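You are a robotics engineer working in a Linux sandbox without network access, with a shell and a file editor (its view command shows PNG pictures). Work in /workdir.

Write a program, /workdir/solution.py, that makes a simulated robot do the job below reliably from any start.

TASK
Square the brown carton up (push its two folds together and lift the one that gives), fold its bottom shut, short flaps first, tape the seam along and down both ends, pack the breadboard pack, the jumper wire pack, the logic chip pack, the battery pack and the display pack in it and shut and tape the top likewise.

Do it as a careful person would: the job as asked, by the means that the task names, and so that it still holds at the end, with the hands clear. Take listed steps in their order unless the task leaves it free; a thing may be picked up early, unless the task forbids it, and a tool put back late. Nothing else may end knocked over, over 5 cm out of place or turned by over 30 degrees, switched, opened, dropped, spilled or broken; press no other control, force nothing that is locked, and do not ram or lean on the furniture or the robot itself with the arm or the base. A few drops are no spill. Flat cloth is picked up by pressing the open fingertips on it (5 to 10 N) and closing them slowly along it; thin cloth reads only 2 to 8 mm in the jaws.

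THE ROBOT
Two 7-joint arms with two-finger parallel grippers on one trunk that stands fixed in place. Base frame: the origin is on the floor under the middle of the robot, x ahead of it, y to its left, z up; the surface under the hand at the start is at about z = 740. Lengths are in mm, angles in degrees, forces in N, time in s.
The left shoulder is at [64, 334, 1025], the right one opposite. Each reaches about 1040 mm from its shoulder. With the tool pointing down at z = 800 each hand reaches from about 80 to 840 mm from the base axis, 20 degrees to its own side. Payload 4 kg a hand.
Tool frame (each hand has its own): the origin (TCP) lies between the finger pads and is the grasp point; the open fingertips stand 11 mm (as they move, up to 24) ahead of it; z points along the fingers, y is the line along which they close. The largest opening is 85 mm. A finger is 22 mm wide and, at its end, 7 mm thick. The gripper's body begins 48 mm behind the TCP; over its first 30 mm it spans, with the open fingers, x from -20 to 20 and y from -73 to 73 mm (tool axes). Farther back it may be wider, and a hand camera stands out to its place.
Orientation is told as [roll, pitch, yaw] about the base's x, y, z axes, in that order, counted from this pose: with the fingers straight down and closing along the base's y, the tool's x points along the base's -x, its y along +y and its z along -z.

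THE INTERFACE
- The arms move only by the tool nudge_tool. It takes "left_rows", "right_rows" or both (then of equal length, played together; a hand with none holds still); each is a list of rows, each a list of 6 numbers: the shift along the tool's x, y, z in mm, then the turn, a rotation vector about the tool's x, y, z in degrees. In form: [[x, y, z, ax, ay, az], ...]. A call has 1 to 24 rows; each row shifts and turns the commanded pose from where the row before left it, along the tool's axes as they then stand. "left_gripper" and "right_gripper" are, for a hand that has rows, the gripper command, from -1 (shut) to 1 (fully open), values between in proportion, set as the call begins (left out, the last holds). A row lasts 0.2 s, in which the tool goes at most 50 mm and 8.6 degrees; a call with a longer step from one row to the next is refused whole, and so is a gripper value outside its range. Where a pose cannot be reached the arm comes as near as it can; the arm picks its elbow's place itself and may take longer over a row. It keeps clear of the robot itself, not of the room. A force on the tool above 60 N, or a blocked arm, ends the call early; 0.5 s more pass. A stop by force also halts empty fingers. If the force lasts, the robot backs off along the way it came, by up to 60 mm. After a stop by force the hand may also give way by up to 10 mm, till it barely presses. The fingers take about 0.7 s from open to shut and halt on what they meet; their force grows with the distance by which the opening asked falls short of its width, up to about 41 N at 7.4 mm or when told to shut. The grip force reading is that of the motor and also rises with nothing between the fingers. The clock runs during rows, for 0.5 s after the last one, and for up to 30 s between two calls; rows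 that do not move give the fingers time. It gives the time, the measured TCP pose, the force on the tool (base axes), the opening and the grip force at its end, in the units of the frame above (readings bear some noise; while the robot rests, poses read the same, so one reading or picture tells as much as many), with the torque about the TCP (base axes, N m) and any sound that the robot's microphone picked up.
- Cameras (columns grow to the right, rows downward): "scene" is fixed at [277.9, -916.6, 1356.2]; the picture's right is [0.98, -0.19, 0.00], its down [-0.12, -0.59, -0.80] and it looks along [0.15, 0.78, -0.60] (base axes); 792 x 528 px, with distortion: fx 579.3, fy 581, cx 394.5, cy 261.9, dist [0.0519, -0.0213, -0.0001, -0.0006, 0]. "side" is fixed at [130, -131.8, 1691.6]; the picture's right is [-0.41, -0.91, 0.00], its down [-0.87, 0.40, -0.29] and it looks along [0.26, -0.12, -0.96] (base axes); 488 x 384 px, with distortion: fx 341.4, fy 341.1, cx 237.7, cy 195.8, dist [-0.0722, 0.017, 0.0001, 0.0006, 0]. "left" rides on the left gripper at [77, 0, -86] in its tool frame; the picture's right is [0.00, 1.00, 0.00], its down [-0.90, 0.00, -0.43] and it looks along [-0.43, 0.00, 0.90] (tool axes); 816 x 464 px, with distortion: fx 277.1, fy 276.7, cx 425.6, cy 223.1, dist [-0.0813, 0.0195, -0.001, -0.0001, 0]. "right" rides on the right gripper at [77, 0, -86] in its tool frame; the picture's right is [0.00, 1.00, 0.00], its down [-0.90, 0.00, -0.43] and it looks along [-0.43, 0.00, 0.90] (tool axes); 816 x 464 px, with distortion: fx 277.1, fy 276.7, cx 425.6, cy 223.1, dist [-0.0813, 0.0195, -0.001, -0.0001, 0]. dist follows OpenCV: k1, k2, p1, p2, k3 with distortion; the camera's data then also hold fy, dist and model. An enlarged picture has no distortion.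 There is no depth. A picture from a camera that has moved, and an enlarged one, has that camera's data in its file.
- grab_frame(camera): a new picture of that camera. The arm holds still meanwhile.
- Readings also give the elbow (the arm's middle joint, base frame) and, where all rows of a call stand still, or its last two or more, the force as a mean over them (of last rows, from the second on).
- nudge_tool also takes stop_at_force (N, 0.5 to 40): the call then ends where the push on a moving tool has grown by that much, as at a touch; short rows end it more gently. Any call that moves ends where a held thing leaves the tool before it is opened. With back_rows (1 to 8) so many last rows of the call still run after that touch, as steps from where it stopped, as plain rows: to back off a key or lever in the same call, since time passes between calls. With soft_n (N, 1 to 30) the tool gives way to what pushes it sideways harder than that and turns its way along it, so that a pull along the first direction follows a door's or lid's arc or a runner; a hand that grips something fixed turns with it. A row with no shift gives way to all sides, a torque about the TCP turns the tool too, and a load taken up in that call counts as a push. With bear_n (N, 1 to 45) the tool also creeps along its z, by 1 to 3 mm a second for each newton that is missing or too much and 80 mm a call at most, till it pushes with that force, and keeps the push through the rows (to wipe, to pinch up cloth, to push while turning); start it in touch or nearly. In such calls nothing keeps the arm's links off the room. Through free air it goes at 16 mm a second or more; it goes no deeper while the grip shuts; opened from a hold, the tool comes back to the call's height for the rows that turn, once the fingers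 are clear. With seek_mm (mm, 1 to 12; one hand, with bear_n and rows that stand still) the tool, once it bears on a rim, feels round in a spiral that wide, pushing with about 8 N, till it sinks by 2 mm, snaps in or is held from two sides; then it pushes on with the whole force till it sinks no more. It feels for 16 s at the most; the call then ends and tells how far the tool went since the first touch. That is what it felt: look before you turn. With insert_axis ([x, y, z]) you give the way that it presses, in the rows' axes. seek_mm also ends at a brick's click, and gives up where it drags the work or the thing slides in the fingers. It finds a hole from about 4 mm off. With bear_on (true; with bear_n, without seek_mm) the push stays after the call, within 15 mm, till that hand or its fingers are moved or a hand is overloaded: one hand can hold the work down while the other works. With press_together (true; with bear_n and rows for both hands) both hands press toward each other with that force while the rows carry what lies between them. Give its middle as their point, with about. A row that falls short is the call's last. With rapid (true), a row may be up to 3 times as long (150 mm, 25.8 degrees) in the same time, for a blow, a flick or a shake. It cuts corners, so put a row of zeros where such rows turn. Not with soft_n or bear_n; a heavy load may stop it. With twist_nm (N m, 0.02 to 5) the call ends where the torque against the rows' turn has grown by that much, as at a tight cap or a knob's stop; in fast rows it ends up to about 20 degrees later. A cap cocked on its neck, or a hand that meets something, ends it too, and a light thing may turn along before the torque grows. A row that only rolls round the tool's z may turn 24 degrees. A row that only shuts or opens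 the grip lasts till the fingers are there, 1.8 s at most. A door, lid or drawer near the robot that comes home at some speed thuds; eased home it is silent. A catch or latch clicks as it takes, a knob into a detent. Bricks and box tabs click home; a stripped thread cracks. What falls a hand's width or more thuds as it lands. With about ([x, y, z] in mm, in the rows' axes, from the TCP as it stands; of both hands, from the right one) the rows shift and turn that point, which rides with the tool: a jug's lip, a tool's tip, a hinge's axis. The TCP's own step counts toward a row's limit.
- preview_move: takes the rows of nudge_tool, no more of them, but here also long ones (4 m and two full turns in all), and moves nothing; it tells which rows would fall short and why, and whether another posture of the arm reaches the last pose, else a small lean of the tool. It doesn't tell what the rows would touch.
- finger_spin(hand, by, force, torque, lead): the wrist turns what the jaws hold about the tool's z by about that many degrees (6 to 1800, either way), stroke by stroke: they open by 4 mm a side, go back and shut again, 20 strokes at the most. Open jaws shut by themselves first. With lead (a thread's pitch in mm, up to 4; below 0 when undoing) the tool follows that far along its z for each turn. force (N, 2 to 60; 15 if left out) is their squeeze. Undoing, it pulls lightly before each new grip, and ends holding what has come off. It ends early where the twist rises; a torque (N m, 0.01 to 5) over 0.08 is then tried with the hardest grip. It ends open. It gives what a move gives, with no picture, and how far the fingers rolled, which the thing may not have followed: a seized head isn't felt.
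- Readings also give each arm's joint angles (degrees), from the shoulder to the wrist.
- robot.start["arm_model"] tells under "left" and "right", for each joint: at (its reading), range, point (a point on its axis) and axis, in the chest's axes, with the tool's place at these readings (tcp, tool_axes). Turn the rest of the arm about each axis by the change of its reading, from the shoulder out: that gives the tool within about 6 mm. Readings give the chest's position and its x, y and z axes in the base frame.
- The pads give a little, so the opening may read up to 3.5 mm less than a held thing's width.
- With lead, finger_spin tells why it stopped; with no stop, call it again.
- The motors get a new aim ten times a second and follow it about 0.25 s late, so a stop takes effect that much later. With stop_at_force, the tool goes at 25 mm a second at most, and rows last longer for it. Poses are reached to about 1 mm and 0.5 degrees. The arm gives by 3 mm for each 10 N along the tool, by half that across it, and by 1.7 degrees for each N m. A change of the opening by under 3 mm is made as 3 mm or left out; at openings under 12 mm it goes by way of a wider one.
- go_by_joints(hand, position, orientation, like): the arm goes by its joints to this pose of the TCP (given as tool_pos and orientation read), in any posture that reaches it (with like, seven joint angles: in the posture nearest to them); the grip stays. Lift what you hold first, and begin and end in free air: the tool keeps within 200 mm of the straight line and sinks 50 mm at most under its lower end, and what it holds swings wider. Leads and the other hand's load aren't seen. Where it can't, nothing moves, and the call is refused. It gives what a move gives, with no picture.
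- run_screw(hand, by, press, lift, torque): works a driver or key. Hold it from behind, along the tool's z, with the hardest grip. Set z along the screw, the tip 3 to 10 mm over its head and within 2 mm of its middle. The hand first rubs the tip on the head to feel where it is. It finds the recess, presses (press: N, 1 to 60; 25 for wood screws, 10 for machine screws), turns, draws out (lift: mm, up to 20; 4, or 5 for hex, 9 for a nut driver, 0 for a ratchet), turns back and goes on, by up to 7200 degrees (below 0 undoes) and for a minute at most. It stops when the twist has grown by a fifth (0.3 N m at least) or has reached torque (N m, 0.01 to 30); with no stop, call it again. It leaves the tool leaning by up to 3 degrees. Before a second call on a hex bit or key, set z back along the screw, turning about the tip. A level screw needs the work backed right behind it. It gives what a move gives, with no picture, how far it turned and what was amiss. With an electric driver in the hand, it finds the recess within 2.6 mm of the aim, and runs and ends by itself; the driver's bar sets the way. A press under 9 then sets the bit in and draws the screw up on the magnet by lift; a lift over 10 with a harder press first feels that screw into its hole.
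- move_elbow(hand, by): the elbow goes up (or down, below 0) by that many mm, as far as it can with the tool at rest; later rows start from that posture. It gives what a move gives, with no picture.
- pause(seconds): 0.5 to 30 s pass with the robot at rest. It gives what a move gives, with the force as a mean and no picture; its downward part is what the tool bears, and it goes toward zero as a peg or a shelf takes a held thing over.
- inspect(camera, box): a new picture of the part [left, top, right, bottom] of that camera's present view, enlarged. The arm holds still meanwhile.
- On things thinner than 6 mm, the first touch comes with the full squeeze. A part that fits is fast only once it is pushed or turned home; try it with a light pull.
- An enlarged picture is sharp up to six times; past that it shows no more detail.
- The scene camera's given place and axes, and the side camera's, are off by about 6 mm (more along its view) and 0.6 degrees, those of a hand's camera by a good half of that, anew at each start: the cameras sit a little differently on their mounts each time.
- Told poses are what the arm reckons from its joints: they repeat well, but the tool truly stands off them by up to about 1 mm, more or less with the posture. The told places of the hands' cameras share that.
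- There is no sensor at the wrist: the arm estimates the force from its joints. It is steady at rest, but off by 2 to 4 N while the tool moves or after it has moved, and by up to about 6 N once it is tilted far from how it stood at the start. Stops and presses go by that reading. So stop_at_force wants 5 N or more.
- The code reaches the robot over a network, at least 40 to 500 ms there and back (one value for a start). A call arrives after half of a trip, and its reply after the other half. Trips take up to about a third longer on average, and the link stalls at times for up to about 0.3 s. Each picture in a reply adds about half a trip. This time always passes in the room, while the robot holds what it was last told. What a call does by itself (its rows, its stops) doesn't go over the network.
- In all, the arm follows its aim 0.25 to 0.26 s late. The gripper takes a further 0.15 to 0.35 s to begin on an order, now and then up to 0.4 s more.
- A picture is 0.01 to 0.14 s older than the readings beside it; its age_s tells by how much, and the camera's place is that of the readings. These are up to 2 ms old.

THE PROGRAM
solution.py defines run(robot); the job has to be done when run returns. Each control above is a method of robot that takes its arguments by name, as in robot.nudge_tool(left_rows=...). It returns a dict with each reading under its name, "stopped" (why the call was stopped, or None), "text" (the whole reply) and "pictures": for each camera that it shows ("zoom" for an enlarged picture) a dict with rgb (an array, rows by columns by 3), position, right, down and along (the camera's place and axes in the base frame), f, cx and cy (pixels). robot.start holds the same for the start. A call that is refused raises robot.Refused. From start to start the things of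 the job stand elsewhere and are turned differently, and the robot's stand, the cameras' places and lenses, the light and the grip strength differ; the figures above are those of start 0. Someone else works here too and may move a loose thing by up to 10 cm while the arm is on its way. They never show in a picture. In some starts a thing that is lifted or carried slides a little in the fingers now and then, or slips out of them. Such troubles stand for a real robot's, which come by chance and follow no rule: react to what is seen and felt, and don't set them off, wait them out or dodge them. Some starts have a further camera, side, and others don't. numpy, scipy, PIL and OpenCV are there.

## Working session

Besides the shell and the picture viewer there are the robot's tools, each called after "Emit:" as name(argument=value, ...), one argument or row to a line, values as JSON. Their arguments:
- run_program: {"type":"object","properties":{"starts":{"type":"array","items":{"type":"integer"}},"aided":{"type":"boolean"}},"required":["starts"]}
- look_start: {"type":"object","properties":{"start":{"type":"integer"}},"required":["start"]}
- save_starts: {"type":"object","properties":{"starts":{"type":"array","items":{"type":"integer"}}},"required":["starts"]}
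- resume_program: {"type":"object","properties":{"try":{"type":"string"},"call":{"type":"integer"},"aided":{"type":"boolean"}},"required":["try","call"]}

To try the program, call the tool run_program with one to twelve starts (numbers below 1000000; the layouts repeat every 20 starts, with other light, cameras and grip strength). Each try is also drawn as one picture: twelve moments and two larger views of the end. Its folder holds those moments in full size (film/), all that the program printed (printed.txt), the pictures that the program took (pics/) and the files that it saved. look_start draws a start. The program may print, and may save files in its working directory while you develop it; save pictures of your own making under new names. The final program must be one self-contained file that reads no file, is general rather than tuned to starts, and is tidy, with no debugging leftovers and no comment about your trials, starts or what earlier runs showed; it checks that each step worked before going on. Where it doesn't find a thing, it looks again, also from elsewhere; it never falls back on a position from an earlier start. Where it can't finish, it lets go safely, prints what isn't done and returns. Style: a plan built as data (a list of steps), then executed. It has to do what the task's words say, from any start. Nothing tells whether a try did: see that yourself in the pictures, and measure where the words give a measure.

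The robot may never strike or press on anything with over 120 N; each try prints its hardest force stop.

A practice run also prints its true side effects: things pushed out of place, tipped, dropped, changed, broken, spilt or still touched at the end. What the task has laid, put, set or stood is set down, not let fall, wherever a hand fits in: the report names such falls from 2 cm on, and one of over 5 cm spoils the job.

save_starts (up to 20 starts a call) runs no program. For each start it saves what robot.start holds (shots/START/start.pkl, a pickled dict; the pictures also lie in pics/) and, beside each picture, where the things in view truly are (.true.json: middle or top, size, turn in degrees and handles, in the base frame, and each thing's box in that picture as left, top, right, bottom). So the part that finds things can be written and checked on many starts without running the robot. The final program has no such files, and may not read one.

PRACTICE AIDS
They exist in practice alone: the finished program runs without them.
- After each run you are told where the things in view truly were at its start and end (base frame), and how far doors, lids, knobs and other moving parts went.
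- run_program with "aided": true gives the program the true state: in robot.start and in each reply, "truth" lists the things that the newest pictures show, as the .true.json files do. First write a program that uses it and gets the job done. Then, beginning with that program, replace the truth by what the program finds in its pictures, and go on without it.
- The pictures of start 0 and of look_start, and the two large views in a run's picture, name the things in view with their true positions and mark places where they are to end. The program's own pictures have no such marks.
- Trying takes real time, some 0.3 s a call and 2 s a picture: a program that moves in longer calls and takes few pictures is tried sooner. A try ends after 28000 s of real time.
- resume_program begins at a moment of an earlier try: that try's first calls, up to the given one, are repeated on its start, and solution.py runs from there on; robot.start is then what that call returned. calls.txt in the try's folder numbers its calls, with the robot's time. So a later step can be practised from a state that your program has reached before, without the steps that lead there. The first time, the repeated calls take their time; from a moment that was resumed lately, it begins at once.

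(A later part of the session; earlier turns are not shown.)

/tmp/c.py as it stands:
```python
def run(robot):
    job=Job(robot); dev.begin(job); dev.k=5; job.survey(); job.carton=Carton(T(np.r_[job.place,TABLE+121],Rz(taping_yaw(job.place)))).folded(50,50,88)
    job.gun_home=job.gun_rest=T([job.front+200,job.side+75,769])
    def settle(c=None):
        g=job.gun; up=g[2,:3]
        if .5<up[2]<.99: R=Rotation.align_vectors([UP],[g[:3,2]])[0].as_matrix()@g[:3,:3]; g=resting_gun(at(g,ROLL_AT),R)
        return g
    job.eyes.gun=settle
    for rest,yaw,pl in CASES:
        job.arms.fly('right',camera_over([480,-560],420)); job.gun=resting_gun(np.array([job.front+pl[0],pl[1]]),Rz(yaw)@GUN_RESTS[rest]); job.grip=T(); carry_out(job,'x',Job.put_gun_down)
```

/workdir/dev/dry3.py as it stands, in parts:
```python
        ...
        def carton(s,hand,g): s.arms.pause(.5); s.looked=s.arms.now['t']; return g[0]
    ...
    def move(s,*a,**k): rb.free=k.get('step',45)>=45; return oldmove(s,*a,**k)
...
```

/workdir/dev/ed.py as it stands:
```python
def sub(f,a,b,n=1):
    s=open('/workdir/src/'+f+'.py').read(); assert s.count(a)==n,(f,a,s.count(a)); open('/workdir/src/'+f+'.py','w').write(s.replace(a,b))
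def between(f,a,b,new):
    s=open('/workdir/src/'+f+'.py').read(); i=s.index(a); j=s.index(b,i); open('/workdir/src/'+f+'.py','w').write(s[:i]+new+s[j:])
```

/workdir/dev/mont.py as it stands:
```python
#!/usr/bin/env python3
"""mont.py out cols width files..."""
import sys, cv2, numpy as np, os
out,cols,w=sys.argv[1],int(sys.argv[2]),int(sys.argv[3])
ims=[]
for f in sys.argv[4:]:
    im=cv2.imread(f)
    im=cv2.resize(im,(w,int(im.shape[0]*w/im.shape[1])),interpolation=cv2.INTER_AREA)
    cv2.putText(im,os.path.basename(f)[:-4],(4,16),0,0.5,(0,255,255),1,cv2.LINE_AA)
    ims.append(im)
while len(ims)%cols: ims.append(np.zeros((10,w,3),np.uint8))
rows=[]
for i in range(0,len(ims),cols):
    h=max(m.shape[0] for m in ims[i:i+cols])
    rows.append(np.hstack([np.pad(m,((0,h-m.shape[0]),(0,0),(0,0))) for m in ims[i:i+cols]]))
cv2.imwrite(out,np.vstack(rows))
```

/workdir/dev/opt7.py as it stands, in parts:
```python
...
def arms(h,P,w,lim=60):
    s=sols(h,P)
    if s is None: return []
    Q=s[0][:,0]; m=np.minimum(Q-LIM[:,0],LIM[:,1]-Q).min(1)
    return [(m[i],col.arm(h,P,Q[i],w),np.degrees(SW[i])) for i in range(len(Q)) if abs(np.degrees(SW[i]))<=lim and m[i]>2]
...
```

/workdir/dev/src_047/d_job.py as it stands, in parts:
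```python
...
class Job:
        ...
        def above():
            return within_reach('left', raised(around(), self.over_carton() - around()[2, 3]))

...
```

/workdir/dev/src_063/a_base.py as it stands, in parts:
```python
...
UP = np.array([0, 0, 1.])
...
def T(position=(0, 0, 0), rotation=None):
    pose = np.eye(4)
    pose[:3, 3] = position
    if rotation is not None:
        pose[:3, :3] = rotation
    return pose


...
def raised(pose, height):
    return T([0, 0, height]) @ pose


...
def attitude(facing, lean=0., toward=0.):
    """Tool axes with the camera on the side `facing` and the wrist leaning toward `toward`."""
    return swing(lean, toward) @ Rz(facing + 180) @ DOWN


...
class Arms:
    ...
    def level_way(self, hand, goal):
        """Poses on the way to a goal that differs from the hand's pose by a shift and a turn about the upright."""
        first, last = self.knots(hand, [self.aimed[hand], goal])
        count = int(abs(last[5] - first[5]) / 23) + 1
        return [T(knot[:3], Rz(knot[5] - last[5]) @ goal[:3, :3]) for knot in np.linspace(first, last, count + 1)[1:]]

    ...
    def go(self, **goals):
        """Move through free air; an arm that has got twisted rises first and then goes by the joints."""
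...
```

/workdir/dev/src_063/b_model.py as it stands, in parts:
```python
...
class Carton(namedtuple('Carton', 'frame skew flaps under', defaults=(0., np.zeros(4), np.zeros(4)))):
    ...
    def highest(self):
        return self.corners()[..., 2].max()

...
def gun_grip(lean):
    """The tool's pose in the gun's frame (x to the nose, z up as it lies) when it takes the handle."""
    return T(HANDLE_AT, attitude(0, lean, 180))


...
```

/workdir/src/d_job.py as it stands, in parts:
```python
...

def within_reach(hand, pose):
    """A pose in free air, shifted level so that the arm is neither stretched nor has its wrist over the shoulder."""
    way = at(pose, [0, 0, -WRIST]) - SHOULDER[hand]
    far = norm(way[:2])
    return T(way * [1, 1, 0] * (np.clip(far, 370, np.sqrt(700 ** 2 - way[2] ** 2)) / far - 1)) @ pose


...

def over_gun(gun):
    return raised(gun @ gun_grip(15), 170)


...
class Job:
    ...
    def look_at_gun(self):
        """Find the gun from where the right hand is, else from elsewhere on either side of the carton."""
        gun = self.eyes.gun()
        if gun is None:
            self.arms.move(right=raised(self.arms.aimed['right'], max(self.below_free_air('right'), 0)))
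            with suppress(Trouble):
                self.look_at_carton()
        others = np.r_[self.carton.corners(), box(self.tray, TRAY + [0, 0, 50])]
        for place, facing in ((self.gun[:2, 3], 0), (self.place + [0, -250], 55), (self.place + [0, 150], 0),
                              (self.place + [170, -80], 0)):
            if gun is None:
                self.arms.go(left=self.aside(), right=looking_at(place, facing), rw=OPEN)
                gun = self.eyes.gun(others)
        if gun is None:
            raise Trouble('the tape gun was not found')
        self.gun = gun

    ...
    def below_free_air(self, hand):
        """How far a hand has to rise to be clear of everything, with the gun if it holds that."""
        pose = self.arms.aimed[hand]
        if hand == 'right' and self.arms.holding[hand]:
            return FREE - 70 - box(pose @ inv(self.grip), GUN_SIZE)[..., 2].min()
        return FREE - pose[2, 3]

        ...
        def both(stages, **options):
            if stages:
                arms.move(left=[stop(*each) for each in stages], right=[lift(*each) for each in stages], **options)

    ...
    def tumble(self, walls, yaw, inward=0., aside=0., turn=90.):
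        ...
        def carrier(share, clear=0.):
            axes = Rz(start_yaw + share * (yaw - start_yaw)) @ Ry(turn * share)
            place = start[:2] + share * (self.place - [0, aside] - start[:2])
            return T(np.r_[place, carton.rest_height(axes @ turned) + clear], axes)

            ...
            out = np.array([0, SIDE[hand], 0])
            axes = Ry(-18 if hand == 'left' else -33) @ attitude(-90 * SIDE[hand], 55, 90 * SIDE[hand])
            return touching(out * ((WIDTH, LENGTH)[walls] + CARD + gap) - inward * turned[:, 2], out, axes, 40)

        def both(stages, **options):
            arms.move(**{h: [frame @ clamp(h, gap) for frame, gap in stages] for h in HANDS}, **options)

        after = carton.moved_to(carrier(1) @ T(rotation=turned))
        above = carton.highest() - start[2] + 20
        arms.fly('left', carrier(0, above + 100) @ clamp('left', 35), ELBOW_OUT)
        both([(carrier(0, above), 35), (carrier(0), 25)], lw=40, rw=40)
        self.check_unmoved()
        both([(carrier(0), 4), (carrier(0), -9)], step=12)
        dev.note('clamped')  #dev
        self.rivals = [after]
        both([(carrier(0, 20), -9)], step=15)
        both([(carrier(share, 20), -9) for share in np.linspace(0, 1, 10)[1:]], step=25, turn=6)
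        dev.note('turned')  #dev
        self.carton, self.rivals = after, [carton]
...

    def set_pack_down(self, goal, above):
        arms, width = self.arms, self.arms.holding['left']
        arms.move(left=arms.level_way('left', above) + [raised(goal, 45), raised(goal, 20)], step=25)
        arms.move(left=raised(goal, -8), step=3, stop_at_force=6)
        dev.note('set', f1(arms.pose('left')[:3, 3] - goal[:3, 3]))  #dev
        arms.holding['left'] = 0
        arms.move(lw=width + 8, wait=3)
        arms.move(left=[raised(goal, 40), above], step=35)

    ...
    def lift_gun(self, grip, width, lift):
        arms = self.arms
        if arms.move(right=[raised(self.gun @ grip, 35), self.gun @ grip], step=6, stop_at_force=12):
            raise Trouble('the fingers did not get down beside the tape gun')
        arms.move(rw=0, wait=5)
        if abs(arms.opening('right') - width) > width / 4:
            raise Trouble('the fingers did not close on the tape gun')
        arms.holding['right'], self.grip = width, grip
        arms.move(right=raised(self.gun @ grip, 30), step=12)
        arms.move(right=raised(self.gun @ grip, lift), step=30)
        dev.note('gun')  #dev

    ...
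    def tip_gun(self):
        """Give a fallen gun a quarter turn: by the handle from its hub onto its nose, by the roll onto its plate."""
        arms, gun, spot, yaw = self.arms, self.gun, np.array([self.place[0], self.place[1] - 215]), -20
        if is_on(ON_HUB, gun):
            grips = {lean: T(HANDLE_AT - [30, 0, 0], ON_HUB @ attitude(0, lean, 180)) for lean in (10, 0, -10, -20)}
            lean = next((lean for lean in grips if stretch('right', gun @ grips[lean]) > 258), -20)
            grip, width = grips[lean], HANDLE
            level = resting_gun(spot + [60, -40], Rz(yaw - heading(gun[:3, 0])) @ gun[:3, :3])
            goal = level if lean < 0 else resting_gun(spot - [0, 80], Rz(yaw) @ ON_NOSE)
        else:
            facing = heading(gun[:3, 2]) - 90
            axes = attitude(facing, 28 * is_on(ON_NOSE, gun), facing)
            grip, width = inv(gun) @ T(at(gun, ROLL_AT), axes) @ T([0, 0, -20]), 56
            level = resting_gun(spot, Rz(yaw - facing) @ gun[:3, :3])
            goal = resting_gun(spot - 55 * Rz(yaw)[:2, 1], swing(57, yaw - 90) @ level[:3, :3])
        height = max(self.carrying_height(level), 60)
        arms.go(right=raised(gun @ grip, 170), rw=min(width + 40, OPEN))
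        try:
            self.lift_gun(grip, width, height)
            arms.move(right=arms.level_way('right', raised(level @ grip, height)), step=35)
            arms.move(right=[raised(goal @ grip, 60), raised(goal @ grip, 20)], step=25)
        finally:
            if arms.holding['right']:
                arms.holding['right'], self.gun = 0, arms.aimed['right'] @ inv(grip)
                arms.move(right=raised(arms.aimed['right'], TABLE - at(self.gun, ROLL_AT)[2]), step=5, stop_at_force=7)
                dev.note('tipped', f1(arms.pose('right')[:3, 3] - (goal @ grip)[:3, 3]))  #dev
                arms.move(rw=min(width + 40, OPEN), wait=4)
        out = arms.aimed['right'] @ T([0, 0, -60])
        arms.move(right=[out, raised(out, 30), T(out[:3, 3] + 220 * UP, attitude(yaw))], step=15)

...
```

Emit:
run_program(
  starts=[0,1,9],
  aided=true,
)

```text
start 0: the program ran to its end; ended at 566 s after 265 calls; force stops 0; side effects: none; picture: runs/065_start0/film.png
truly, at the start (base frame, mm): brown carton middle [425.0, -276.0, 742.0], turned -89.0 degrees; breadboard pack middle [325.0, 36.0, 753.0], turned -102.0 degrees; brown carton inside top [386.0, -277.0, 818.0], turned -89.0 degrees; jumper wire pack middle [297.0, -45.0, 758.0], turned -102.0 degrees; logic chip pack middle [438.0, 14.0, 756.0], turned -102.0 degrees; battery pack middle [399.0, -64.0, 757.0], turned -102.0 degrees; display pack middle [488.0, -82.0, 755.0], turned -102.0 degrees; black goods tray middle [395.0, -20.0, 746.0], turned -102.0 degrees; orange resistor module middle [528.0, 198.0, 767.0], turned -90.0 degrees; brown carton back wall middle [428.0, -426.0, 751.0], turned to 178.0 degrees (shut 90.0, open 0.0); brown carton left bottom flap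 middle [345.0, -248.0, 748.0], turned to 0.0 degrees (shut 90.0, open 0.0); brown carton left wall middle [425.0, -246.0, 748.0], turned to 2.0 degrees (shut 90.0, open 0.0); brown carton right wall middle [428.0, -457.0, 744.0], turned to 2.0 degrees (shut 90.0, open 0.0); red tape gun middle [427.0, -593.0, 769.0], turned -4.0 degrees; brown carton back top flap middle [512.0, -425.0, 751.0], turned to 0.0 degrees (shut 90.0, open 0.0); brown carton back bottom flap middle [344.0, -428.0, 751.0], turned to 0.0 degrees (shut 90.0, open 0.0)
truly, at the end (base frame, mm): brown carton middle [309.0, -256.0, 861.0], turned -100.0 degrees; breadboard pack middle [325.0, 36.0, 753.0], turned -102.0 degrees; brown carton inside top [385.0, -270.0, 901.0], turned -100.0 degrees; jumper wire pack middle [297.0, -45.0, 758.0], turned -102.0 degrees; logic chip pack middle [438.0, 14.0, 756.0], turned -102.0 degrees; battery pack middle [399.0, -64.0, 757.0], turned -102.0 degrees; display pack middle [488.0, -82.0, 755.0], turned -102.0 degrees; red tape gun middle [572.0, -595.0, 769.0], turned -161.0 degrees; blue cloth middle [766.0, -626.0, 761.0], its own corners [[787.0, -583.0, 741.0], [835.0, -696.0, 746.0], [657.0, -659.0, 741.0], [724.0, -484.0, 749.0]], 21% lying open; brown resistor module middle [528.0, 243.0, 767.0], turned -90.0 degrees; transistor module middle [528.0, 288.0, 767.0], turned -90.0 degrees; orange resistor module middle [528.0, 198.0, 767.0], turned -90.0 degrees; link module middle [579.0, 243.0, 767.0], turned -90.0 degrees; orange resistor module middle [579.0, 288.0, 767.0], turned -90.0 degrees; link module middle [579.0, 198.0, 767.0], turned -90.0 degrees; orange resistor module middle [630.0, 243.0, 767.0], turned -90.0 degrees
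truly, parts that move: brown carton back wall turns from 90 (shut) to 0 (open) degrees: 178 at the start, 45.1 to 178 on the way, 90 at the end; brown carton left bottom flap turns from 90 (shut) to 0 (open) degrees: 0 at the start, 0 to 0 on the way, -0 at the end; brown carton left wall turns from 90 (shut) to 0 (open) degrees: 2 at the start, 2 to 134.9 on the way, 90 at the end; brown carton right wall turns from 90 (shut) to 0 (open) degrees: 2 at the start, 2 to 134.9 on the way, 90 at the end; brown carton back top flap turns from 90 (shut) to 0 (open) degrees: 0 at the start, 0 to 0 on the way, -0 at the end; brown carton back bottom flap turns from 90 (shut) to 0 (open) degrees: 0 at the start, 0 to 0 on the way, 0 at the end; brown carton right top flap turns from 90 (shut) to 0 (open) degrees: -0 at the start, -0 to -0 on the way, -0 at the end; brown carton left top flap turns from 90 (shut) to 0 (open) degrees: 0 at the start, 0 to 0 on the way, -0 at the end
Could not right: a pose was out of reach.
Could not right: a pose was out of reach.
Could not right: a pose was out of reach.
Could not right: a pose was out of reach.
Could not right: a pose was out of reach.
The carton is packed, and taped at the bottom and at the top.

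start 1: the program ran to its end; ended at 412 s after 197 calls; force stops 0; side effects: none; picture: runs/065_start1/film.png
truly, at the start (base frame, mm): brown carton middle [486.0, -227.0, 742.0], turned -90.0 degrees; breadboard pack middle [363.0, 66.0, 753.0], turned -81.0 degrees; brown carton inside top [446.0, -227.0, 818.0], turned -90.0 degrees; jumper wire pack middle [368.0, -19.0, 758.0], turned -81.0 degrees; logic chip pack middle [477.0, 87.0, 756.0], turned -81.0 degrees; battery pack middle [469.0, 1.0, 757.0], turned -81.0 degrees; display pack middle [559.0, 16.0, 755.0], turned -81.0 degrees; brown carton back wall middle [485.0, -376.0, 751.0], turned to 178.0 degrees (shut 90.0, open 0.0); brown carton back top flap middle [569.0, -377.0, 751.0], turned to 0.0 degrees (shut 90.0, open 0.0); brown carton right wall middle [485.0, -407.0, 744.0], turned to 2.0 degrees (shut 90.0, open 0.0); brown carton back bottom flap middle [402.0, -376.0, 751.0], turned to 0.0 degrees (shut 90.0, open 0.0); brown carton right top flap middle [565.0, -407.0, 744.0], turned to -0.0 degrees (shut 90.0, open 0.0); brown carton left wall middle [486.0, -196.0, 748.0], turned to 2.0 degrees (shut 90.0, open 0.0); brown carton front top flap middle [569.0, -227.0, 742.0], turned to 0.0 degrees (shut 90.0, open 0.0); brown carton right bottom flap middle [405.0, -406.0, 744.0], turned to -0.0 degrees (shut 90.0, open 0.0); brown carton left top flap middle [566.0, -197.0, 748.0], turned to 0.0 degrees (shut 90.0, open 0.0)
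truly, at the end (base frame, mm): brown carton middle [344.0, -221.0, 861.0], turned -100.0 degrees; breadboard pack middle [363.0, 66.0, 753.0], turned -81.0 degrees; brown carton inside top [420.0, -234.0, 901.0], turned -100.0 degrees; jumper wire pack middle [368.0, -19.0, 758.0], turned -81.0 degrees; logic chip pack middle [477.0, 87.0, 756.0], turned -81.0 degrees; battery pack middle [469.0, 1.0, 757.0], turned -81.0 degrees; display pack middle [559.0, 16.0, 755.0], turned -81.0 degrees; red tape gun middle [521.0, -655.0, 767.0], turned 176.0 degrees; orange resistor module middle [578.0, 248.0, 767.0], turned -90.0 degrees; brown resistor module middle [578.0, 293.0, 767.0], turned -90.0 degrees; transistor module middle [578.0, 338.0, 767.0], turned -90.0 degrees; link module middle [629.0, 248.0, 767.0], turned -90.0 degrees; link module middle [629.0, 293.0, 767.0], turned -90.0 degrees; blue cloth middle [814.0, -575.0, 763.0], its own corners [[837.0, -533.0, 741.0], [885.0, -645.0, 746.0], [707.0, -610.0, 741.0], [756.0, -451.0, 747.0]], 20% lying open; orange resistor module middle [629.0, 338.0, 767.0], turned -90.0 degrees; black goods tray middle [449.0, 40.0, 746.0], turned -81.0 degrees
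truly, parts that move: brown carton back wall turns from 90 (shut) to 0 (open) degrees: 178 at the start, 45.1 to 178 on the way, 91.1 at the end; brown carton back top flap turns from 90 (shut) to 0 (open) degrees: 0 at the start, 0 to 0 on the way, 0 at the end; brown carton right wall turns from 90 (shut) to 0 (open) degrees: 2 at the start, 2 to 134.9 on the way, 88.9 at the end; brown carton back bottom flap turns from 90 (shut) to 0 (open) degrees: 0 at the start, 0 to 0 on the way, 0 at the end; brown carton right top flap turns from 90 (shut) to 0 (open) degrees: -0 at the start, -0 to -0 on the way, -0 at the end; brown carton left wall turns from 90 (shut) to 0 (open) degrees: 2 at the start, 2 to 134.9 on the way, 88.9 at the end; brown carton front top flap turns from 90 (shut) to 0 (open) degrees: 0 at the start, 0 to 0.1 on the way, 0.1 at the end; brown carton right bottom flap turns from 90 (shut) to 0 (open) degrees: -0 at the start, -0 to -0 on the way, -0 at the end
Could not right: the right hand lost what it held.
Could not right: a pose was out of reach.
Could not right: a pose was out of reach.
Could not right: a pose was out of reach.
Could not right: a pose was out of reach.
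The carton is packed, and taped at the bottom and at the top.

start 9: the program ran to its end; ended at 260 s after 153 calls; force stops 0; side effects: none; picture: runs/065_start9/film.png
truly, at the start (base frame, mm): brown carton middle [478.0, -253.0, 742.0], turned -87.0 degrees; breadboard pack middle [459.0, -24.0, 753.0], turned -7.0 degrees; brown carton inside top [439.0, -255.0, 818.0], turned -87.0 degrees; jumper wire pack middle [542.0, -44.0, 758.0], turned -7.0 degrees; logic chip pack middle [471.0, 91.0, 756.0], turned -7.0 degrees; battery pack middle [551.0, 59.0, 757.0], turned -7.0 degrees; display pack middle [562.0, 149.0, 755.0], turned -7.0 degrees; black goods tray middle [508.0, 51.0, 746.0], turned -7.0 degrees; brown carton back wall middle [487.0, -402.0, 751.0], turned to 178.0 degrees (shut 90.0, open 0.0); orange resistor module middle [578.0, 248.0, 767.0], turned -90.0 degrees; brown carton back bottom flap middle [404.0, -407.0, 751.0], turned to 0.0 degrees (shut 90.0, open 0.0); brown carton right wall middle [489.0, -432.0, 744.0], turned to 2.0 degrees (shut 90.0, open 0.0); brown carton right bottom flap middle [409.0, -437.0, 744.0], turned to -0.0 degrees (shut 90.0, open 0.0); brown carton back top flap middle [571.0, -397.0, 751.0], turned to 0.0 degrees (shut 90.0, open 0.0); link module middle [629.0, 248.0, 767.0], turned -90.0 degrees; brown carton left wall middle [477.0, -222.0, 748.0], turned to 2.0 degrees (shut 90.0, open 0.0)
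truly, at the end (base frame, mm): brown carton middle [346.0, -221.0, 861.0], turned -100.0 degrees; breadboard pack middle [459.0, -24.0, 753.0], turned -7.0 degrees; brown carton inside top [422.0, -234.0, 901.0], turned -100.0 degrees; jumper wire pack middle [542.0, -44.0, 758.0], turned -7.0 degrees; logic chip pack middle [471.0, 91.0, 756.0], turned -7.0 degrees; battery pack middle [551.0, 59.0, 757.0], turned -7.0 degrees; display pack middle [562.0, 149.0, 755.0], turned -7.0 degrees; red tape gun middle [670.0, -361.0, 769.0], turned 143.0 degrees; brown carton back bottom flap middle [497.0, -250.0, 945.0], turned to 0.0 degrees (shut 90.0, open 0.0); brown carton back wall middle [497.0, -250.0, 861.0], turned to 91.1 degrees (shut 90.0, open 0.0); orange resistor module middle [578.0, 248.0, 767.0], turned -90.0 degrees; brown resistor module middle [578.0, 293.0, 767.0], turned -90.0 degrees; carton leaflet middle [783.0, -138.0, 873.0], turned -82.0 degrees; transistor module middle [578.0, 338.0, 767.0], turned -90.0 degrees; brown carton right bottom flap middle [403.0, -341.0, 941.0], turned to -0.0 degrees (shut 90.0, open 0.0); brown carton back top flap middle [497.0, -250.0, 778.0], turned to 0.1 degrees (shut 90.0, open 0.0)
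truly, parts that move: brown carton back wall turns from 90 (shut) to 0 (open) degrees: 178 at the start, 45.2 to 178 on the way, 91.1 at the end; brown carton back bottom flap turns from 90 (shut) to 0 (open) degrees: 0 at the start, 0 to 0 on the way, 0 at the end; brown carton right wall turns from 90 (shut) to 0 (open) degrees: 2 at the start, 2 to 91.3 on the way, 88.9 at the end; brown carton right bottom flap turns from 90 (shut) to 0 (open) degrees: -0 at the start, -0 to -0 on the way, -0 at the end; brown carton back top flap turns from 90 (shut) to 0 (open) degrees: 0 at the start, 0 to 0.1 on the way, 0.1 at the end; brown carton left wall turns from 90 (shut) to 0 (open) degrees: 2 at the start, 2 to 134.8 on the way, 88.9 at the end; brown carton left bottom flap turns from 90 (shut) to 0 (open) degrees: 0 at the start, 0 to 0 on the way, -0 at the end; brown carton front bottom flap turns from 90 (shut) to 0 (open) degrees: 0 at the start, 0 to 0.1 on the way, 0.1 at the end
Could not square the carton up: the right hand lost what it held.
Could not hub: the fingers did not close on the tape gun.
Could not right: a pose was out of reach.
Could not right: a pose was out of reach.
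Could not right: a pose was out of reach.
Could not right: a pose was out of reach.
Could not right: a pose was out of reach.
The carton is packed, and taped at the bottom and at the top.
```

```bash
cd /workdir; for s in 0 1 9; do echo "## $s"; sed -n '/== test hub/,$p' runs/065_start$s/log.txt | grep -v "^trouble\|carton #\|J#\|TXT\|None" | sed 's/|l.*|r//' | cut -c1-110 | head -24; done; ./py dev/mont.py view/a.png 3 500 $(for s in 0 1 9; do ls runs/065_start$s/pics/*scene.png | tail -1; done)
```

```text
## 0
== test hub
  gun #85 (550.9,-577.3) -166 up(0.6,0.0,-10.0)
  ok True
== test right
  gun #96 (551.1,-576.7) -166 up(-0.3,0.0,-10.0) err (3.1,-0.7,1.2) 1.3
  gun #106 (550.6,-577.2) -166 up(0.1,0.0,-10.0) err (2.6,-1.2,-2.9) 1.1
tipped #116 t250  d(0.0,0.0,0.0) F(2,1,-3) w22 | C(309,-256,861)y-100 t90 (287.0,-27.2,-37.0)
TROUBLE a pose was out of reach ['put_gun_down:1720', 'see_gun_to:1734', 'tip_gun:1652', 'lift_gun:1626', 'mov
  gun #131 (583.7,-584.1) -164 up(0.0,0.0,-10.0) err (0.7,-1.1,-5.0) 0.7
  gun #141 (584.2,-584.0) -164 up(-0.1,0.0,-10.0) err (1.2,-1.0,-3.5) 1.0
tipped #151 t327  d(0.0,0.0,0.0) F(1,0,-2) w22 | C(309,-256,861)y-100 t90 (318.2,-29.6,-131.7)
TROUBLE a pose was out of reach ['put_gun_down:1720', 'see_gun_to:1734', 'tip_gun:1652', 'lift_gun:1626', 'mov
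  gun #168 (578.4,-585.2) -163 up(-0.0,0.0,-10.0) err (0.4,-2.2,-4.5) 0.7
  gun #178 (579.1,-584.6) -163 up(-0.1,0.0,-10.0) err (1.1,-1.6,-3.2) 0.9
tipped #188 t405  d(0.0,0.0,0.0) F(2,0,-3) w22 | C(309,-256,861)y-100 t90 (315.3,-29.7,-131.0)
TROUBLE a pose was out of reach ['put_gun_down:1720', 'see_gun_to:1734', 'tip_gun:1652', 'lift_gun:1626', 'mov
  gun #203 (574.6,-586.5) -162 up(-0.1,0.0,-10.0) err (1.6,-1.5,-2.9) 0.9
  gun #213 (575.1,-586.3) -162 up(-0.1,0.0,-10.0) err (2.1,-1.3,-3.1) 0.7
tipped #223 t480  d(0.0,0.0,0.0) F(2,1,-1) w22 | C(309,-256,861)y-100 t90 (311.0,-36.2,-130.6)
TROUBLE a pose was out of reach ['put_gun_down:1720', 'see_gun_to:1734', 'tip_gun:1652', 'lift_gun:1626', 'mov
  gun #238 (572.6,-593.1) -161 up(-0.2,0.0,-10.0) err (0.6,-1.1,-2.0) 0.8
  gun #248 (573.3,-593.5) -161 up(-0.2,0.0,-10.0) err (1.3,-1.5,-1.8) 0.9
tipped #259 t556  d(0.0,0.0,0.0) F(2,1,-3) w22 | C(309,-256,861)y-100 t90 (311.7,-36.1,-131.0)
TROUBLE a pose was out of reach ['put_gun_down:1720', 'see_gun_to:1734', 'tip_gun:1652', 'lift_gun:1626', 'mov
## 1
== test hub
  gun #72 (642.4,-450.8) -151 up(3.4,-9.4,0.0)
gun #78 t182  d(-1.5,0.8,-0.7) F(1,-0,-6) w59 M0.09 R(163.2,-243.9,56.7) | C(344,-221,861)y-100 t90
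  ok True
== test right
  gun #94 (486.5,-584.8) -176 up(0.2,0.0,-10.0) err (0.5,2.2,-2.6) 3.2
  gun #104 (487.0,-584.3) -177 up(0.1,0.0,-10.0) err (1.0,2.7,-2.8) 2.0
TROUBLE the right hand lost what it held ['put_gun_down:1720', 'see_gun_to:1734', 'tip_gun:1652', 'lift_gun:16
  gun #124 (499.0,-616.4) 176 up(-0.0,0.0,-10.0) err (1.0,2.6,-2.8) 1.0
  gun #134 (497.6,-616.5) 176 up(0.6,0.0,-10.0) err (-0.4,2.5,-2.0) 1.5
tipped #144 t320  d(0.0,0.0,0.0) F(1,0,-4) w22 | C(344,-221,861)y-100 t90 (194.5,-125.3,-42.5)
TROUBLE a pose was out of reach ['put_gun_down:1720', 'see_gun_to:1734', 'tip_gun:1652', 'lift_gun:1626', 'mov
  gun #159 (525.9,-653.4) 176 up(0.1,0.0,-10.0) err (0.9,2.6,-2.8) 3.1
  gun #169 (525.1,-652.9) 175 up(0.0,0.0,-10.0) err (0.1,3.1,-2.9) 2.3
tipped #179 t392  d(0.0,0.0,0.0) F(1,1,1) w22 | C(344,-221,861)y-100 t90 (220.9,-165.2,-130.8)
TROUBLE a pose was out of reach ['put_gun_down:1720', 'see_gun_to:1734', 'tip_gun:1652', 'lift_gun:1626', 'mov
TROUBLE a pose was out of reach ['put_gun_down:1719', 'look_at_gun:1141', 'move:267']
TROUBLE a pose was out of reach ['put_gun_down:1719', 'look_at_gun:1141', 'move:267']
  ok False
DONE t411 calls 197 pics 53
## 9
== test hub
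  gun #101 (609.8,-370.5) 42 up(-7.6,-6.5,0.0)
TROUBLE the fingers did not close on the tape gun ['byroll:1978', 'lift_gun:1623']
  gun #110 (669.2,-360.3) 144 up(0.0,0.0,10.0) err (-0.8,0.7,0.0) 0.7
  ok True
== test right
  gun #112 (669.9,-359.9) 144 up(0.0,0.0,10.0) err (-0.1,1.1,0.0) 0.9
TROUBLE a pose was out of reach ['put_gun_down:1720', 'see_gun_to:1732', 'move_gun:1707', 'take_gun:1603', 'go
  gun #121 (669.2,-363.5) 142 up(0.0,0.0,10.0) err (-0.8,-2.5,0.0) -1.3
TROUBLE a pose was out of reach ['put_gun_down:1720', 'see_gun_to:1732', 'move_gun:1707', 'take_gun:1603', 'go
  gun #129 (669.2,-363.5) 142 up(0.0,0.0,10.0) err (-0.8,-2.5,0.0) -1.3
TROUBLE a pose was out of reach ['put_gun_down:1720', 'see_gun_to:1732', 'move_gun:1707', 'take_gun:1603', 'go
  gun #137 (669.2,-363.2) 142 up(0.0,0.0,10.0) err (-0.8,-2.2,0.0) -1.2
TROUBLE a pose was out of reach ['put_gun_down:1720', 'see_gun_to:1732', 'move_gun:1707', 'take_gun:1603', 'go
  gun #145 (669.5,-363.0) 142 up(0.0,0.0,10.0) err (-0.5,-2.0,0.0) -1.0
TROUBLE a pose was out of reach ['put_gun_down:1720', 'see_gun_to:1732', 'move_gun:1707', 'take_gun:1603', 'go
  ok False
DONE t260 calls 153 pics 42
```

View /workdir/view/a.png

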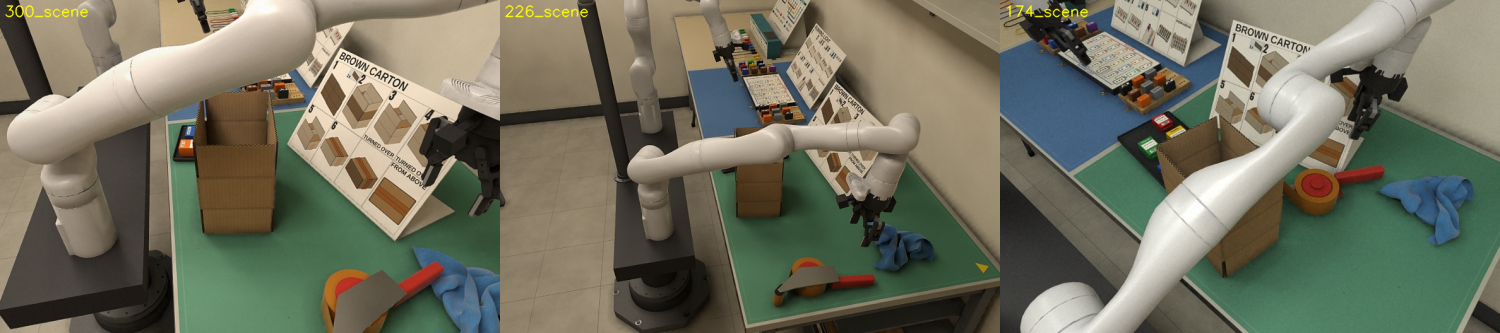

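```bash
cd /workdir && cat > /tmp/e1.py <<'EOF'
from ed import *
sub('d_job','def within_reach(hand, pose):','def within_reach(hand, pose, least=370):')
sub('d_job','np.clip(far, 370, np.sqrt','np.clip(far, least, np.sqrt')
sub('d_job','''def over_gun(gun):
    return raised(gun @ gun_grip(15), 170)
''','''def above(pose, height):
    """A pose of the right hand, raised, and drawn in if the arm would be stretched."""
    return within_reach('right', raised(pose, height), 0)


def over_gun(gun):
    return above(gun @ gun_grip(15), 170)
''')
sub('d_job',"self.arms.move(right=raised(self.arms.aimed['right'], max(self.below_free_air('right'), 0)))","self.arms.move(right=above(self.arms.aimed['right'], max(self.below_free_air('right'), 0)))")
sub('d_job',"arms.move(right=raised(self.gun @ grip, lift), step=30)","arms.move(right=above(self.gun @ grip, lift), step=30)")
sub('d_job',"arms.go(right=raised(gun @ grip, 170), rw","arms.go(right=above(gun @ grip, 170), rw")
sub('d_job',"        above = carton.highest() - start[2] + 20\n","        over = carton.highest() - start[2] + 20\n")
sub('d_job',"carrier(0, above + 100)","carrier(0, over + 100)")
sub('d_job',"both([(carrier(0, above), 35)","both([(carrier(0, over), 35)")
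sub('d_job',"def set_pack_down(self, goal, above):","def set_pack_down(self, goal, over):")
sub('d_job',"arms.level_way('left', above) +","arms.level_way('left', over) +")
sub('d_job',"[raised(goal, 40), above]","[raised(goal, 40), over]")
sub('d_job',"        out = arms.aimed['right'] @ T([0, 0, -60])\n        arms.move(right=[out, raised(out, 30), T(out[:3, 3] + 220 * UP, attitude(yaw))], step=15)","        out = arms.aimed['right'] @ T([0, 0, -60])\n        arms.move(right=[out, raised(out, 30), above(T(out[:3, 3], attitude(yaw)), 220)], step=15)")
EOF
./py /tmp/e1.py; grep -n "above" src/d_job.py | cut -c1-140; ./py dev/dry3.py 0,1,9,14 "CASES=[(1,-166,(300,-577)),(1,176,(230,-600)),(0,144,(330,-400))]
$(cat /tmp/c.py)" | grep -v "jump" | sed 's/\[\[.*//' | cut -c1-170; ./build dev/m_fall.py
```

```text
6:FREE = TABLE + 260      # above this the hands are clear of everything
56:def above(pose, height):
62:    return above(gun @ gun_grip(15), 170)
143:            self.arms.move(right=above(self.arms.aimed['right'], max(self.below_free_air('right'), 0)))
512:        """The pose, raised to just above the carton's flaps."""
628:        arms.move(right=above(self.gun @ grip, lift), step=30)
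652:        arms.go(right=above(gun @ grip, 170), rw=min(width + 40, OPEN))
664:        arms.move(right=[out, raised(out, 30), above(T(out[:3, 3], attitude(yaw)), 220)], step=15)
times [240, 231, 233, 238]
take_gun:1613 r-leaflet | arms.go(right=raised(self.gun @ grip,  | n=4 1:-30 9:-30 0:-30 14:-30 1
lift_gun:1624 r-leaflet | if arms.move(right=[raised(self.gun @  | n=4 1:-65 9:-65 0:-65 14:-65 1
lift_gun:1630 r-leaflet | arms.move(right=raised(self.gun @ grip | n=4 1:-41 9:-41 0:-41 14:-41 10
lift_gun:1631 r-leaflet | arms.move(right=above(self.gun @ grip, | n=4 0:-12 14:-12 1:-11 9:-11 10
tip_gun:1663 r-table | arms.move(right=raised(arms.aimed['rig | n=4 14:-26 9:-26 0:-26 1:-26 
tip_gun:1667 r-table | arms.move(right=[out, raised(out, 30), | n=4 14:-31 9:-31 0:-31 1:-31 
```

Emit:
run_program(
  starts=[0,1],
  aided=true,
)

```text
start 0: the program ran to its end; ended at 376 s after 182 calls; force stops 0; side effects: none; picture: runs/066_start0/film.png
truly, at the start (base frame, mm): brown carton middle [425.0, -276.0, 742.0], turned -89.0 degrees; breadboard pack middle [325.0, 36.0, 753.0], turned -102.0 degrees; brown carton inside top [386.0, -277.0, 818.0], turned -89.0 degrees; jumper wire pack middle [297.0, -45.0, 758.0], turned -102.0 degrees; logic chip pack middle [438.0, 14.0, 756.0], turned -102.0 degrees; battery pack middle [399.0, -64.0, 757.0], turned -102.0 degrees; display pack middle [488.0, -82.0, 755.0], turned -102.0 degrees; black goods tray middle [395.0, -20.0, 746.0], turned -102.0 degrees; orange resistor module middle [528.0, 198.0, 767.0], turned -90.0 degrees; brown carton back wall middle [428.0, -426.0, 751.0], turned to 178.0 degrees (shut 90.0, open 0.0); brown carton left bottom flap middle [345.0, -248.0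, 748.0], turned to 0.0 degrees (shut 90.0, open 0.0); brown carton left wall middle [425.0, -246.0, 748.0], turned to 2.0 degrees (shut 90.0, open 0.0); brown carton right wall middle [428.0, -457.0, 744.0], turned to 2.0 degrees (shut 90.0, open 0.0); red tape gun middle [427.0, -593.0, 769.0], turned -4.0 degrees; brown carton back top flap middle [512.0, -425.0, 751.0], turned to 0.0 degrees (shut 90.0, open 0.0); brown carton back bottom flap middle [344.0, -428.0, 751.0], turned to 0.0 degrees (shut 90.0, open 0.0)
truly, at the end (base frame, mm): brown carton middle [311.0, -260.0, 861.0], turned -101.0 degrees; breadboard pack middle [325.0, 36.0, 753.0], turned -102.0 degrees; brown carton inside top [387.0, -274.0, 901.0], turned -101.0 degrees; jumper wire pack middle [297.0, -45.0, 758.0], turned -102.0 degrees; logic chip pack middle [438.0, 14.0, 756.0], turned -102.0 degrees; battery pack middle [399.0, -64.0, 757.0], turned -102.0 degrees; display pack middle [488.0, -82.0, 755.0], turned -102.0 degrees; red tape gun middle [430.0, -716.0, 769.0], turned 0.0 degrees; brown resistor module middle [528.0, 243.0, 767.0], turned -90.0 degrees; orange resistor module middle [528.0, 198.0, 767.0], turned -90.0 degrees; orange resistor module middle [579.0, 288.0, 767.0], turned -90.0 degrees; link module middle [579.0, 198.0, 767.0], turned -90.0 degrees; orange resistor module middle [630.0, 243.0, 767.0], turned -90.0 degrees; link module middle [630.0, 288.0, 767.0], turned -90.0 degrees; transistor module middle [630.0, 198.0, 767.0], turned -90.0 degrees; brown carton right bottom flap middle [367.0, -377.0, 941.0], turned to -0.0 degrees (shut 90.0, open 0.0)
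truly, parts that move: brown carton back wall turns from 90 (shut) to 0 (open) degrees: 178 at the start, 45 to 178 on the way, 88.5 at the end; brown carton left bottom flap turns from 90 (shut) to 0 (open) degrees: 0 at the start, 0 to 0 on the way, -0 at the end; brown carton left wall turns from 90 (shut) to 0 (open) degrees: 2 at the start, 2 to 135 on the way, 91.5 at the end; brown carton right wall turns from 90 (shut) to 0 (open) degrees: 2 at the start, 2 to 135 on the way, 91.5 at the end; brown carton back top flap turns from 90 (shut) to 0 (open) degrees: 0 at the start, -0.4 to 0 on the way, -0.4 at the end; brown carton back bottom flap turns from 90 (shut) to 0 (open) degrees: 0 at the start, 0 to 0 on the way, 0 at the end; brown carton right top flap turns from 90 (shut) to 0 (open) degrees: -0 at the start, -0 to -0 on the way, -0 at the end; brown carton left top flap turns from 90 (shut) to 0 (open) degrees: 0 at the start, 0 to 0 on the way, -0 at the end
The carton is packed, and taped at the bottom and at the top.

start 1: the program ran to its end; ended at 302 s after 135 calls; force stops 0; side effects: none; picture: runs/066_start1/film.png
truly, at the start (base frame, mm): brown carton middle [486.0, -227.0, 742.0], turned -90.0 degrees; breadboard pack middle [363.0, 66.0, 753.0], turned -81.0 degrees; brown carton inside top [446.0, -227.0, 818.0], turned -90.0 degrees; jumper wire pack middle [368.0, -19.0, 758.0], turned -81.0 degrees; logic chip pack middle [477.0, 87.0, 756.0], turned -81.0 degrees; battery pack middle [469.0, 1.0, 757.0], turned -81.0 degrees; display pack middle [559.0, 16.0, 755.0], turned -81.0 degrees; brown carton back wall middle [485.0, -376.0, 751.0], turned to 178.0 degrees (shut 90.0, open 0.0); brown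 carton back top flap middle [569.0, -377.0, 751.0], turned to 0.0 degrees (shut 90.0, open 0.0); brown carton right wall middle [485.0, -407.0, 744.0], turned to 2.0 degrees (shut 90.0, open 0.0); brown carton back bottom flap middle [402.0, -376.0, 751.0], turned to 0.0 degrees (shut 90.0, open 0.0); brown carton right top flap middle [565.0, -407.0, 744.0], turned to -0.0 degrees (shut 90.0, open 0.0); brown carton left wall middle [486.0, -196.0, 748.0], turned to 2.0 degrees (shut 90.0, open 0.0); brown carton front top flap middle [569.0, -227.0, 742.0], turned to 0.0 degrees (shut 90.0, open 0.0); brown carton right bottom flap middle [405.0, -406.0, 744.0], turned to -0.0 degrees (shut 90.0, open 0.0); brown carton left top flap middle [566.0, -197.0, 748.0], turned to 0.0 degrees (shut 90.0, open 0.0)
truly, at the end (base frame, mm): brown carton middle [340.0, -223.0, 861.0], turned -100.0 degrees; breadboard pack middle [363.0, 66.0, 753.0], turned -81.0 degrees; brown carton inside top [416.0, -235.0, 901.0], turned -100.0 degrees; jumper wire pack middle [368.0, -19.0, 758.0], turned -81.0 degrees; logic chip pack middle [477.0, 87.0, 756.0], turned -81.0 degrees; battery pack middle [469.0, 1.0, 757.0], turned -81.0 degrees; display pack middle [559.0, 16.0, 755.0], turned -81.0 degrees; red tape gun middle [477.0, -670.0, 769.0], turned 0.0 degrees; orange resistor module middle [578.0, 248.0, 767.0], turned -90.0 degrees; brown resistor module middle [578.0, 293.0, 767.0], turned -90.0 degrees; transistor module middle [578.0, 338.0, 767.0], turned -90.0 degrees; link module middle [629.0, 248.0, 767.0], turned -90.0 degrees; link module middle [629.0, 293.0, 767.0], turned -90.0 degrees; orange resistor module middle [629.0, 338.0, 767.0], turned -90.0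 degrees; black goods tray middle [449.0, 40.0, 746.0], turned -81.0 degrees; brown carton right bottom flap middle [398.0, -341.0, 941.0], turned to -0.0 degrees (shut 90.0, open 0.0)
truly, parts that move: brown carton back wall turns from 90 (shut) to 0 (open) degrees: 178 at the start, 45.1 to 178 on the way, 90.4 at the end; brown carton back top flap turns from 90 (shut) to 0 (open) degrees: 0 at the start, 0 to 0.4 on the way, 0.4 at the end; brown carton right wall turns from 90 (shut) to 0 (open) degrees: 2 at the start, 2 to 134.9 on the way, 89.6 at the end; brown carton back bottom flap turns from 90 (shut) to 0 (open) degrees: 0 at the start, 0 to 0 on the way, 0 at the end; brown carton right top flap turns from 90 (shut) to 0 (open) degrees: -0 at the start, -0 to -0 on the way, -0 at the end; brown carton left wall turns from 90 (shut) to 0 (open) degrees: 2 at the start, 2 to 134.9 on the way, 89.6 at the end; brown carton front top flap turns from 90 (shut) to 0 (open) degrees: 0 at the start, 0 to 0.1 on the way, 0.1 at the end; brown carton right bottom flap turns from 90 (shut) to 0 (open) degrees: -0 at the start, -0 to -0 on the way, -0 at the end
The carton is packed, and taped at the bottom and at the top.
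```

```bash
cd /workdir; for s in 0 1; do echo "## $s"; sed -n '/== test hub/,$p' runs/066_start$s/log.txt | grep -v "^trouble\|carton #\|J#\|TXT\|None" | sed 's/|l.*|r//' | cut -c1-110 | head -26; done
```

```text
## 0
== test hub
  gun #84 (591.2,-493.6) -153 up(0.7,-10.0,0.0)
gun #90 t201  d(-1.4,1.4,0.8) F(1,-0,-4) w58 M-0.13 R(131.3,-261.1,32.0) | C(311,-260,861)y-101 t90
  ok True
== test right
  gun #106 (436.8,-649.8) 166 up(0.0,0.0,-10.0) err (1.8,-0.8,-3.0) 2.1
  gun #116 (439.1,-650.0) 165 up(-0.5,0.0,-10.0) err (4.1,-1.0,4.5) 1.3
gun #125 t271  d(-1.3,0.0,1.5) F(3,-1,-3) w22 M0.07 R(-24.6,-402.2,148.5) | C(311,-260,861)y-101 t90
tipped #128 t283  d(0.0,0.0,0.0) F(0,0,-3) w22 | C(311,-260,861)y-101 t90 (-1.2,1.6,1.7)
  gun #140 (377.9,-553.0) -28 up(-7.6,-6.6,0.0) err (1.9,-0.0,-0.5) 0.6
  gun #150 (376.2,-549.3) -21 up(-8.6,-5.1,0.0) err (0.2,3.7,21.1) 8.5
gun #158 t335  d(0.2,-0.9,-2.2) F(2,3,-6) w54 M-0.37 R(153.9,-294.4,-100.4) | C(311,-260,861)y-101 t90
tipped #161 t341  d(0.0,0.0,0.0) F(3,1,-5) w54 | C(311,-260,861)y-101 t90 (-0.6,-1.0,-3.2)
  gun #164 (373.0,-607.9) 42 up(0.0,0.0,10.0) err (2.0,1.1,0.0) -1.3
  gun #168 (371.3,-606.0) 42 up(0.0,0.0,10.0) err (0.3,3.0,0.0) -0.8
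  gun #170 (371.2,-607.0) 42 up(0.0,0.0,10.0) err (0.2,2.0,0.0) -0.8
gun #174 t364  d(2.1,0.5,1.1) F(1,0,-6) w22 M-0.31 R(175.0,-248.4,151.5) | C(311,-260,861)y-101 t90
  grip #176 (-17.3,-1.0,85.2) lean 5.4
laid #178 t371  d(0.0,0.0,0.0) F(1,1,-3) w22 M-0.28 R(274.1,-449.4,-138.9) | C(311,-260,861)y-101 t90 (0.5,0.0
  gun #181 (432.0,-714.5) -1 up(0.0,0.0,10.0) err (2.0,1.5,0.0) -0.7
  ok True
DONE t376 calls 182 pics 47
## 1
== test hub
  gun #71 (640.6,-457.4) -165 up(4.1,-9.1,0.0)
gun #77 t180  d(0.1,-0.6,-0.5) F(-0,-0,-8) w59 M0.00 R(159.4,-223.5,62.4) | C(340,-223,861)y-100 t90
  ok True
== test right
  gun #93 (490.2,-582.5) -176 up(0.3,0.0,-10.0) err (1.2,0.5,-2.4) 1.9
  gun #103 (489.3,-581.9) -176 up(0.0,0.0,-10.0) err (0.3,1.1,-2.9) 1.6
gun #111 t250  d(0.1,2.3,-0.4) F(1,1,-5) w22 M0.02 R(3.3,-405.9,148.4) | C(340,-223,861)y-100 t90
tipped #114 t262  d(0.0,0.0,0.0) F(-4,-1,-8) w22 | C(340,-223,861)y-100 t90 (-0.4,1.4,2.1)
  gun #117 (420.8,-554.5) 41 up(0.0,0.0,10.0)
  gun #121 (418.9,-557.1) 41 up(0.0,0.0,10.0) err (-1.1,2.9,0.0) -0.3
  gun #123 (419.3,-557.9) 41 up(0.0,0.0,10.0) err (-0.7,2.1,0.0) -0.2
gun #127 t286  d(0.1,-0.9,-0.5) F(1,1,-6) w22 M-0.25 R(185.8,-238.6,151.7) | C(340,-223,861)y-100 t90
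laid #131 t297  d(0.0,0.0,0.0) F(1,0,-1) w22 M-0.14 R(279.1,-439.9,-140.2) | C(340,-223,861)y-100 t90 (0.8,0.0
  gun #134 (477.8,-666.6) 0 up(0.0,0.0,10.0) err (0.8,3.4,0.0) 0.0
  ok True
DONE t301 calls 135 pics 35
```

```bash
cd /workdir; ./py dev/dry3.py all | grep -v "jump\|-carton\|lay_gun.*r-joint" | sed 's/\[\[.*//' | cut -c1-150; ./build; cp -r src dev/src_067
```

```text
times [728, 670, 730, 744, 752, 734, 681, 757, 752, 731, 757, 730, 730, 716, 697, 727, 738, 732, 739, 756]
tumble:1361/8 r-joint | both([(carrier(0, over), 35), (carrier | n=11 5:-0 9:-0 12:0 16:1 3:1 [-68, 25, -18, 123, -48, 71, 175]
tumble:1371/8 l-tray | both([(carrier(1), 3), (carrier(1, 20) | n=2 4:1 7:2 
tumble:1371/8 l-pack | both([(carrier(1), 3), (carrier(1, 20) | n=1 4:3 26
tape_seam:1787 hands | roll((end + 8, -TAB, 1), step=25) | n=11 7:3 4:4 8:4 0:4 14:5 
tape_seam:1790 hands | roll((far, -TAB, 1), step=5, wait=1) | n=11 7:4 4:4 8:4 0:5 14:6 
tape_seam:1792 hands | roll((far, -8, 1), step=8) | n=4 7:7 4:7 8:7 0:7 
tape_seam:1794 hands | roll((end - 8, 4, 1), (end - 11, 10, 0 | n=3 7:7 4:7 0:8 
tape_seam:1807 gun-own | roll((-10, 6, -15), (-60, 5, -38), (-1 | n=19 7:17 4:17 0:17 8:22 19:22 
tape_seam:1809 gun-own | roll((10 - end, 7, -55), (2 - end, 5,  | n=20 7:17 4:17 0:17 8:21 17:21 
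tape_seam:1812 gun-own | roll((near, -9, -55), step=4, wait=1) | n=20 7:22 4:22 0:22 8:25 17:25 
tape_seam:1814 gun-own | roll((near, -TAB, -55), step=6) | n=19 7:25 4:25 0:25 8:28 18:28 
tape_seam:1816 gun-own | roll((near - 6, -TAB, -42), (-1 - end, | n=19 7:28 4:28 0:29 18:35 8:35 
tape_seam:1819 gun-own | roll((-end - 35, 30, -25, 12), step=25 | n=11 7:21 4:21 0:22 17:28 14:28 
tape_seam:1820 gun-own | arms.move(left=[anchor(10), anchor(90, | n=11 7:21 4:21 0:22 17:28 14:28 
```

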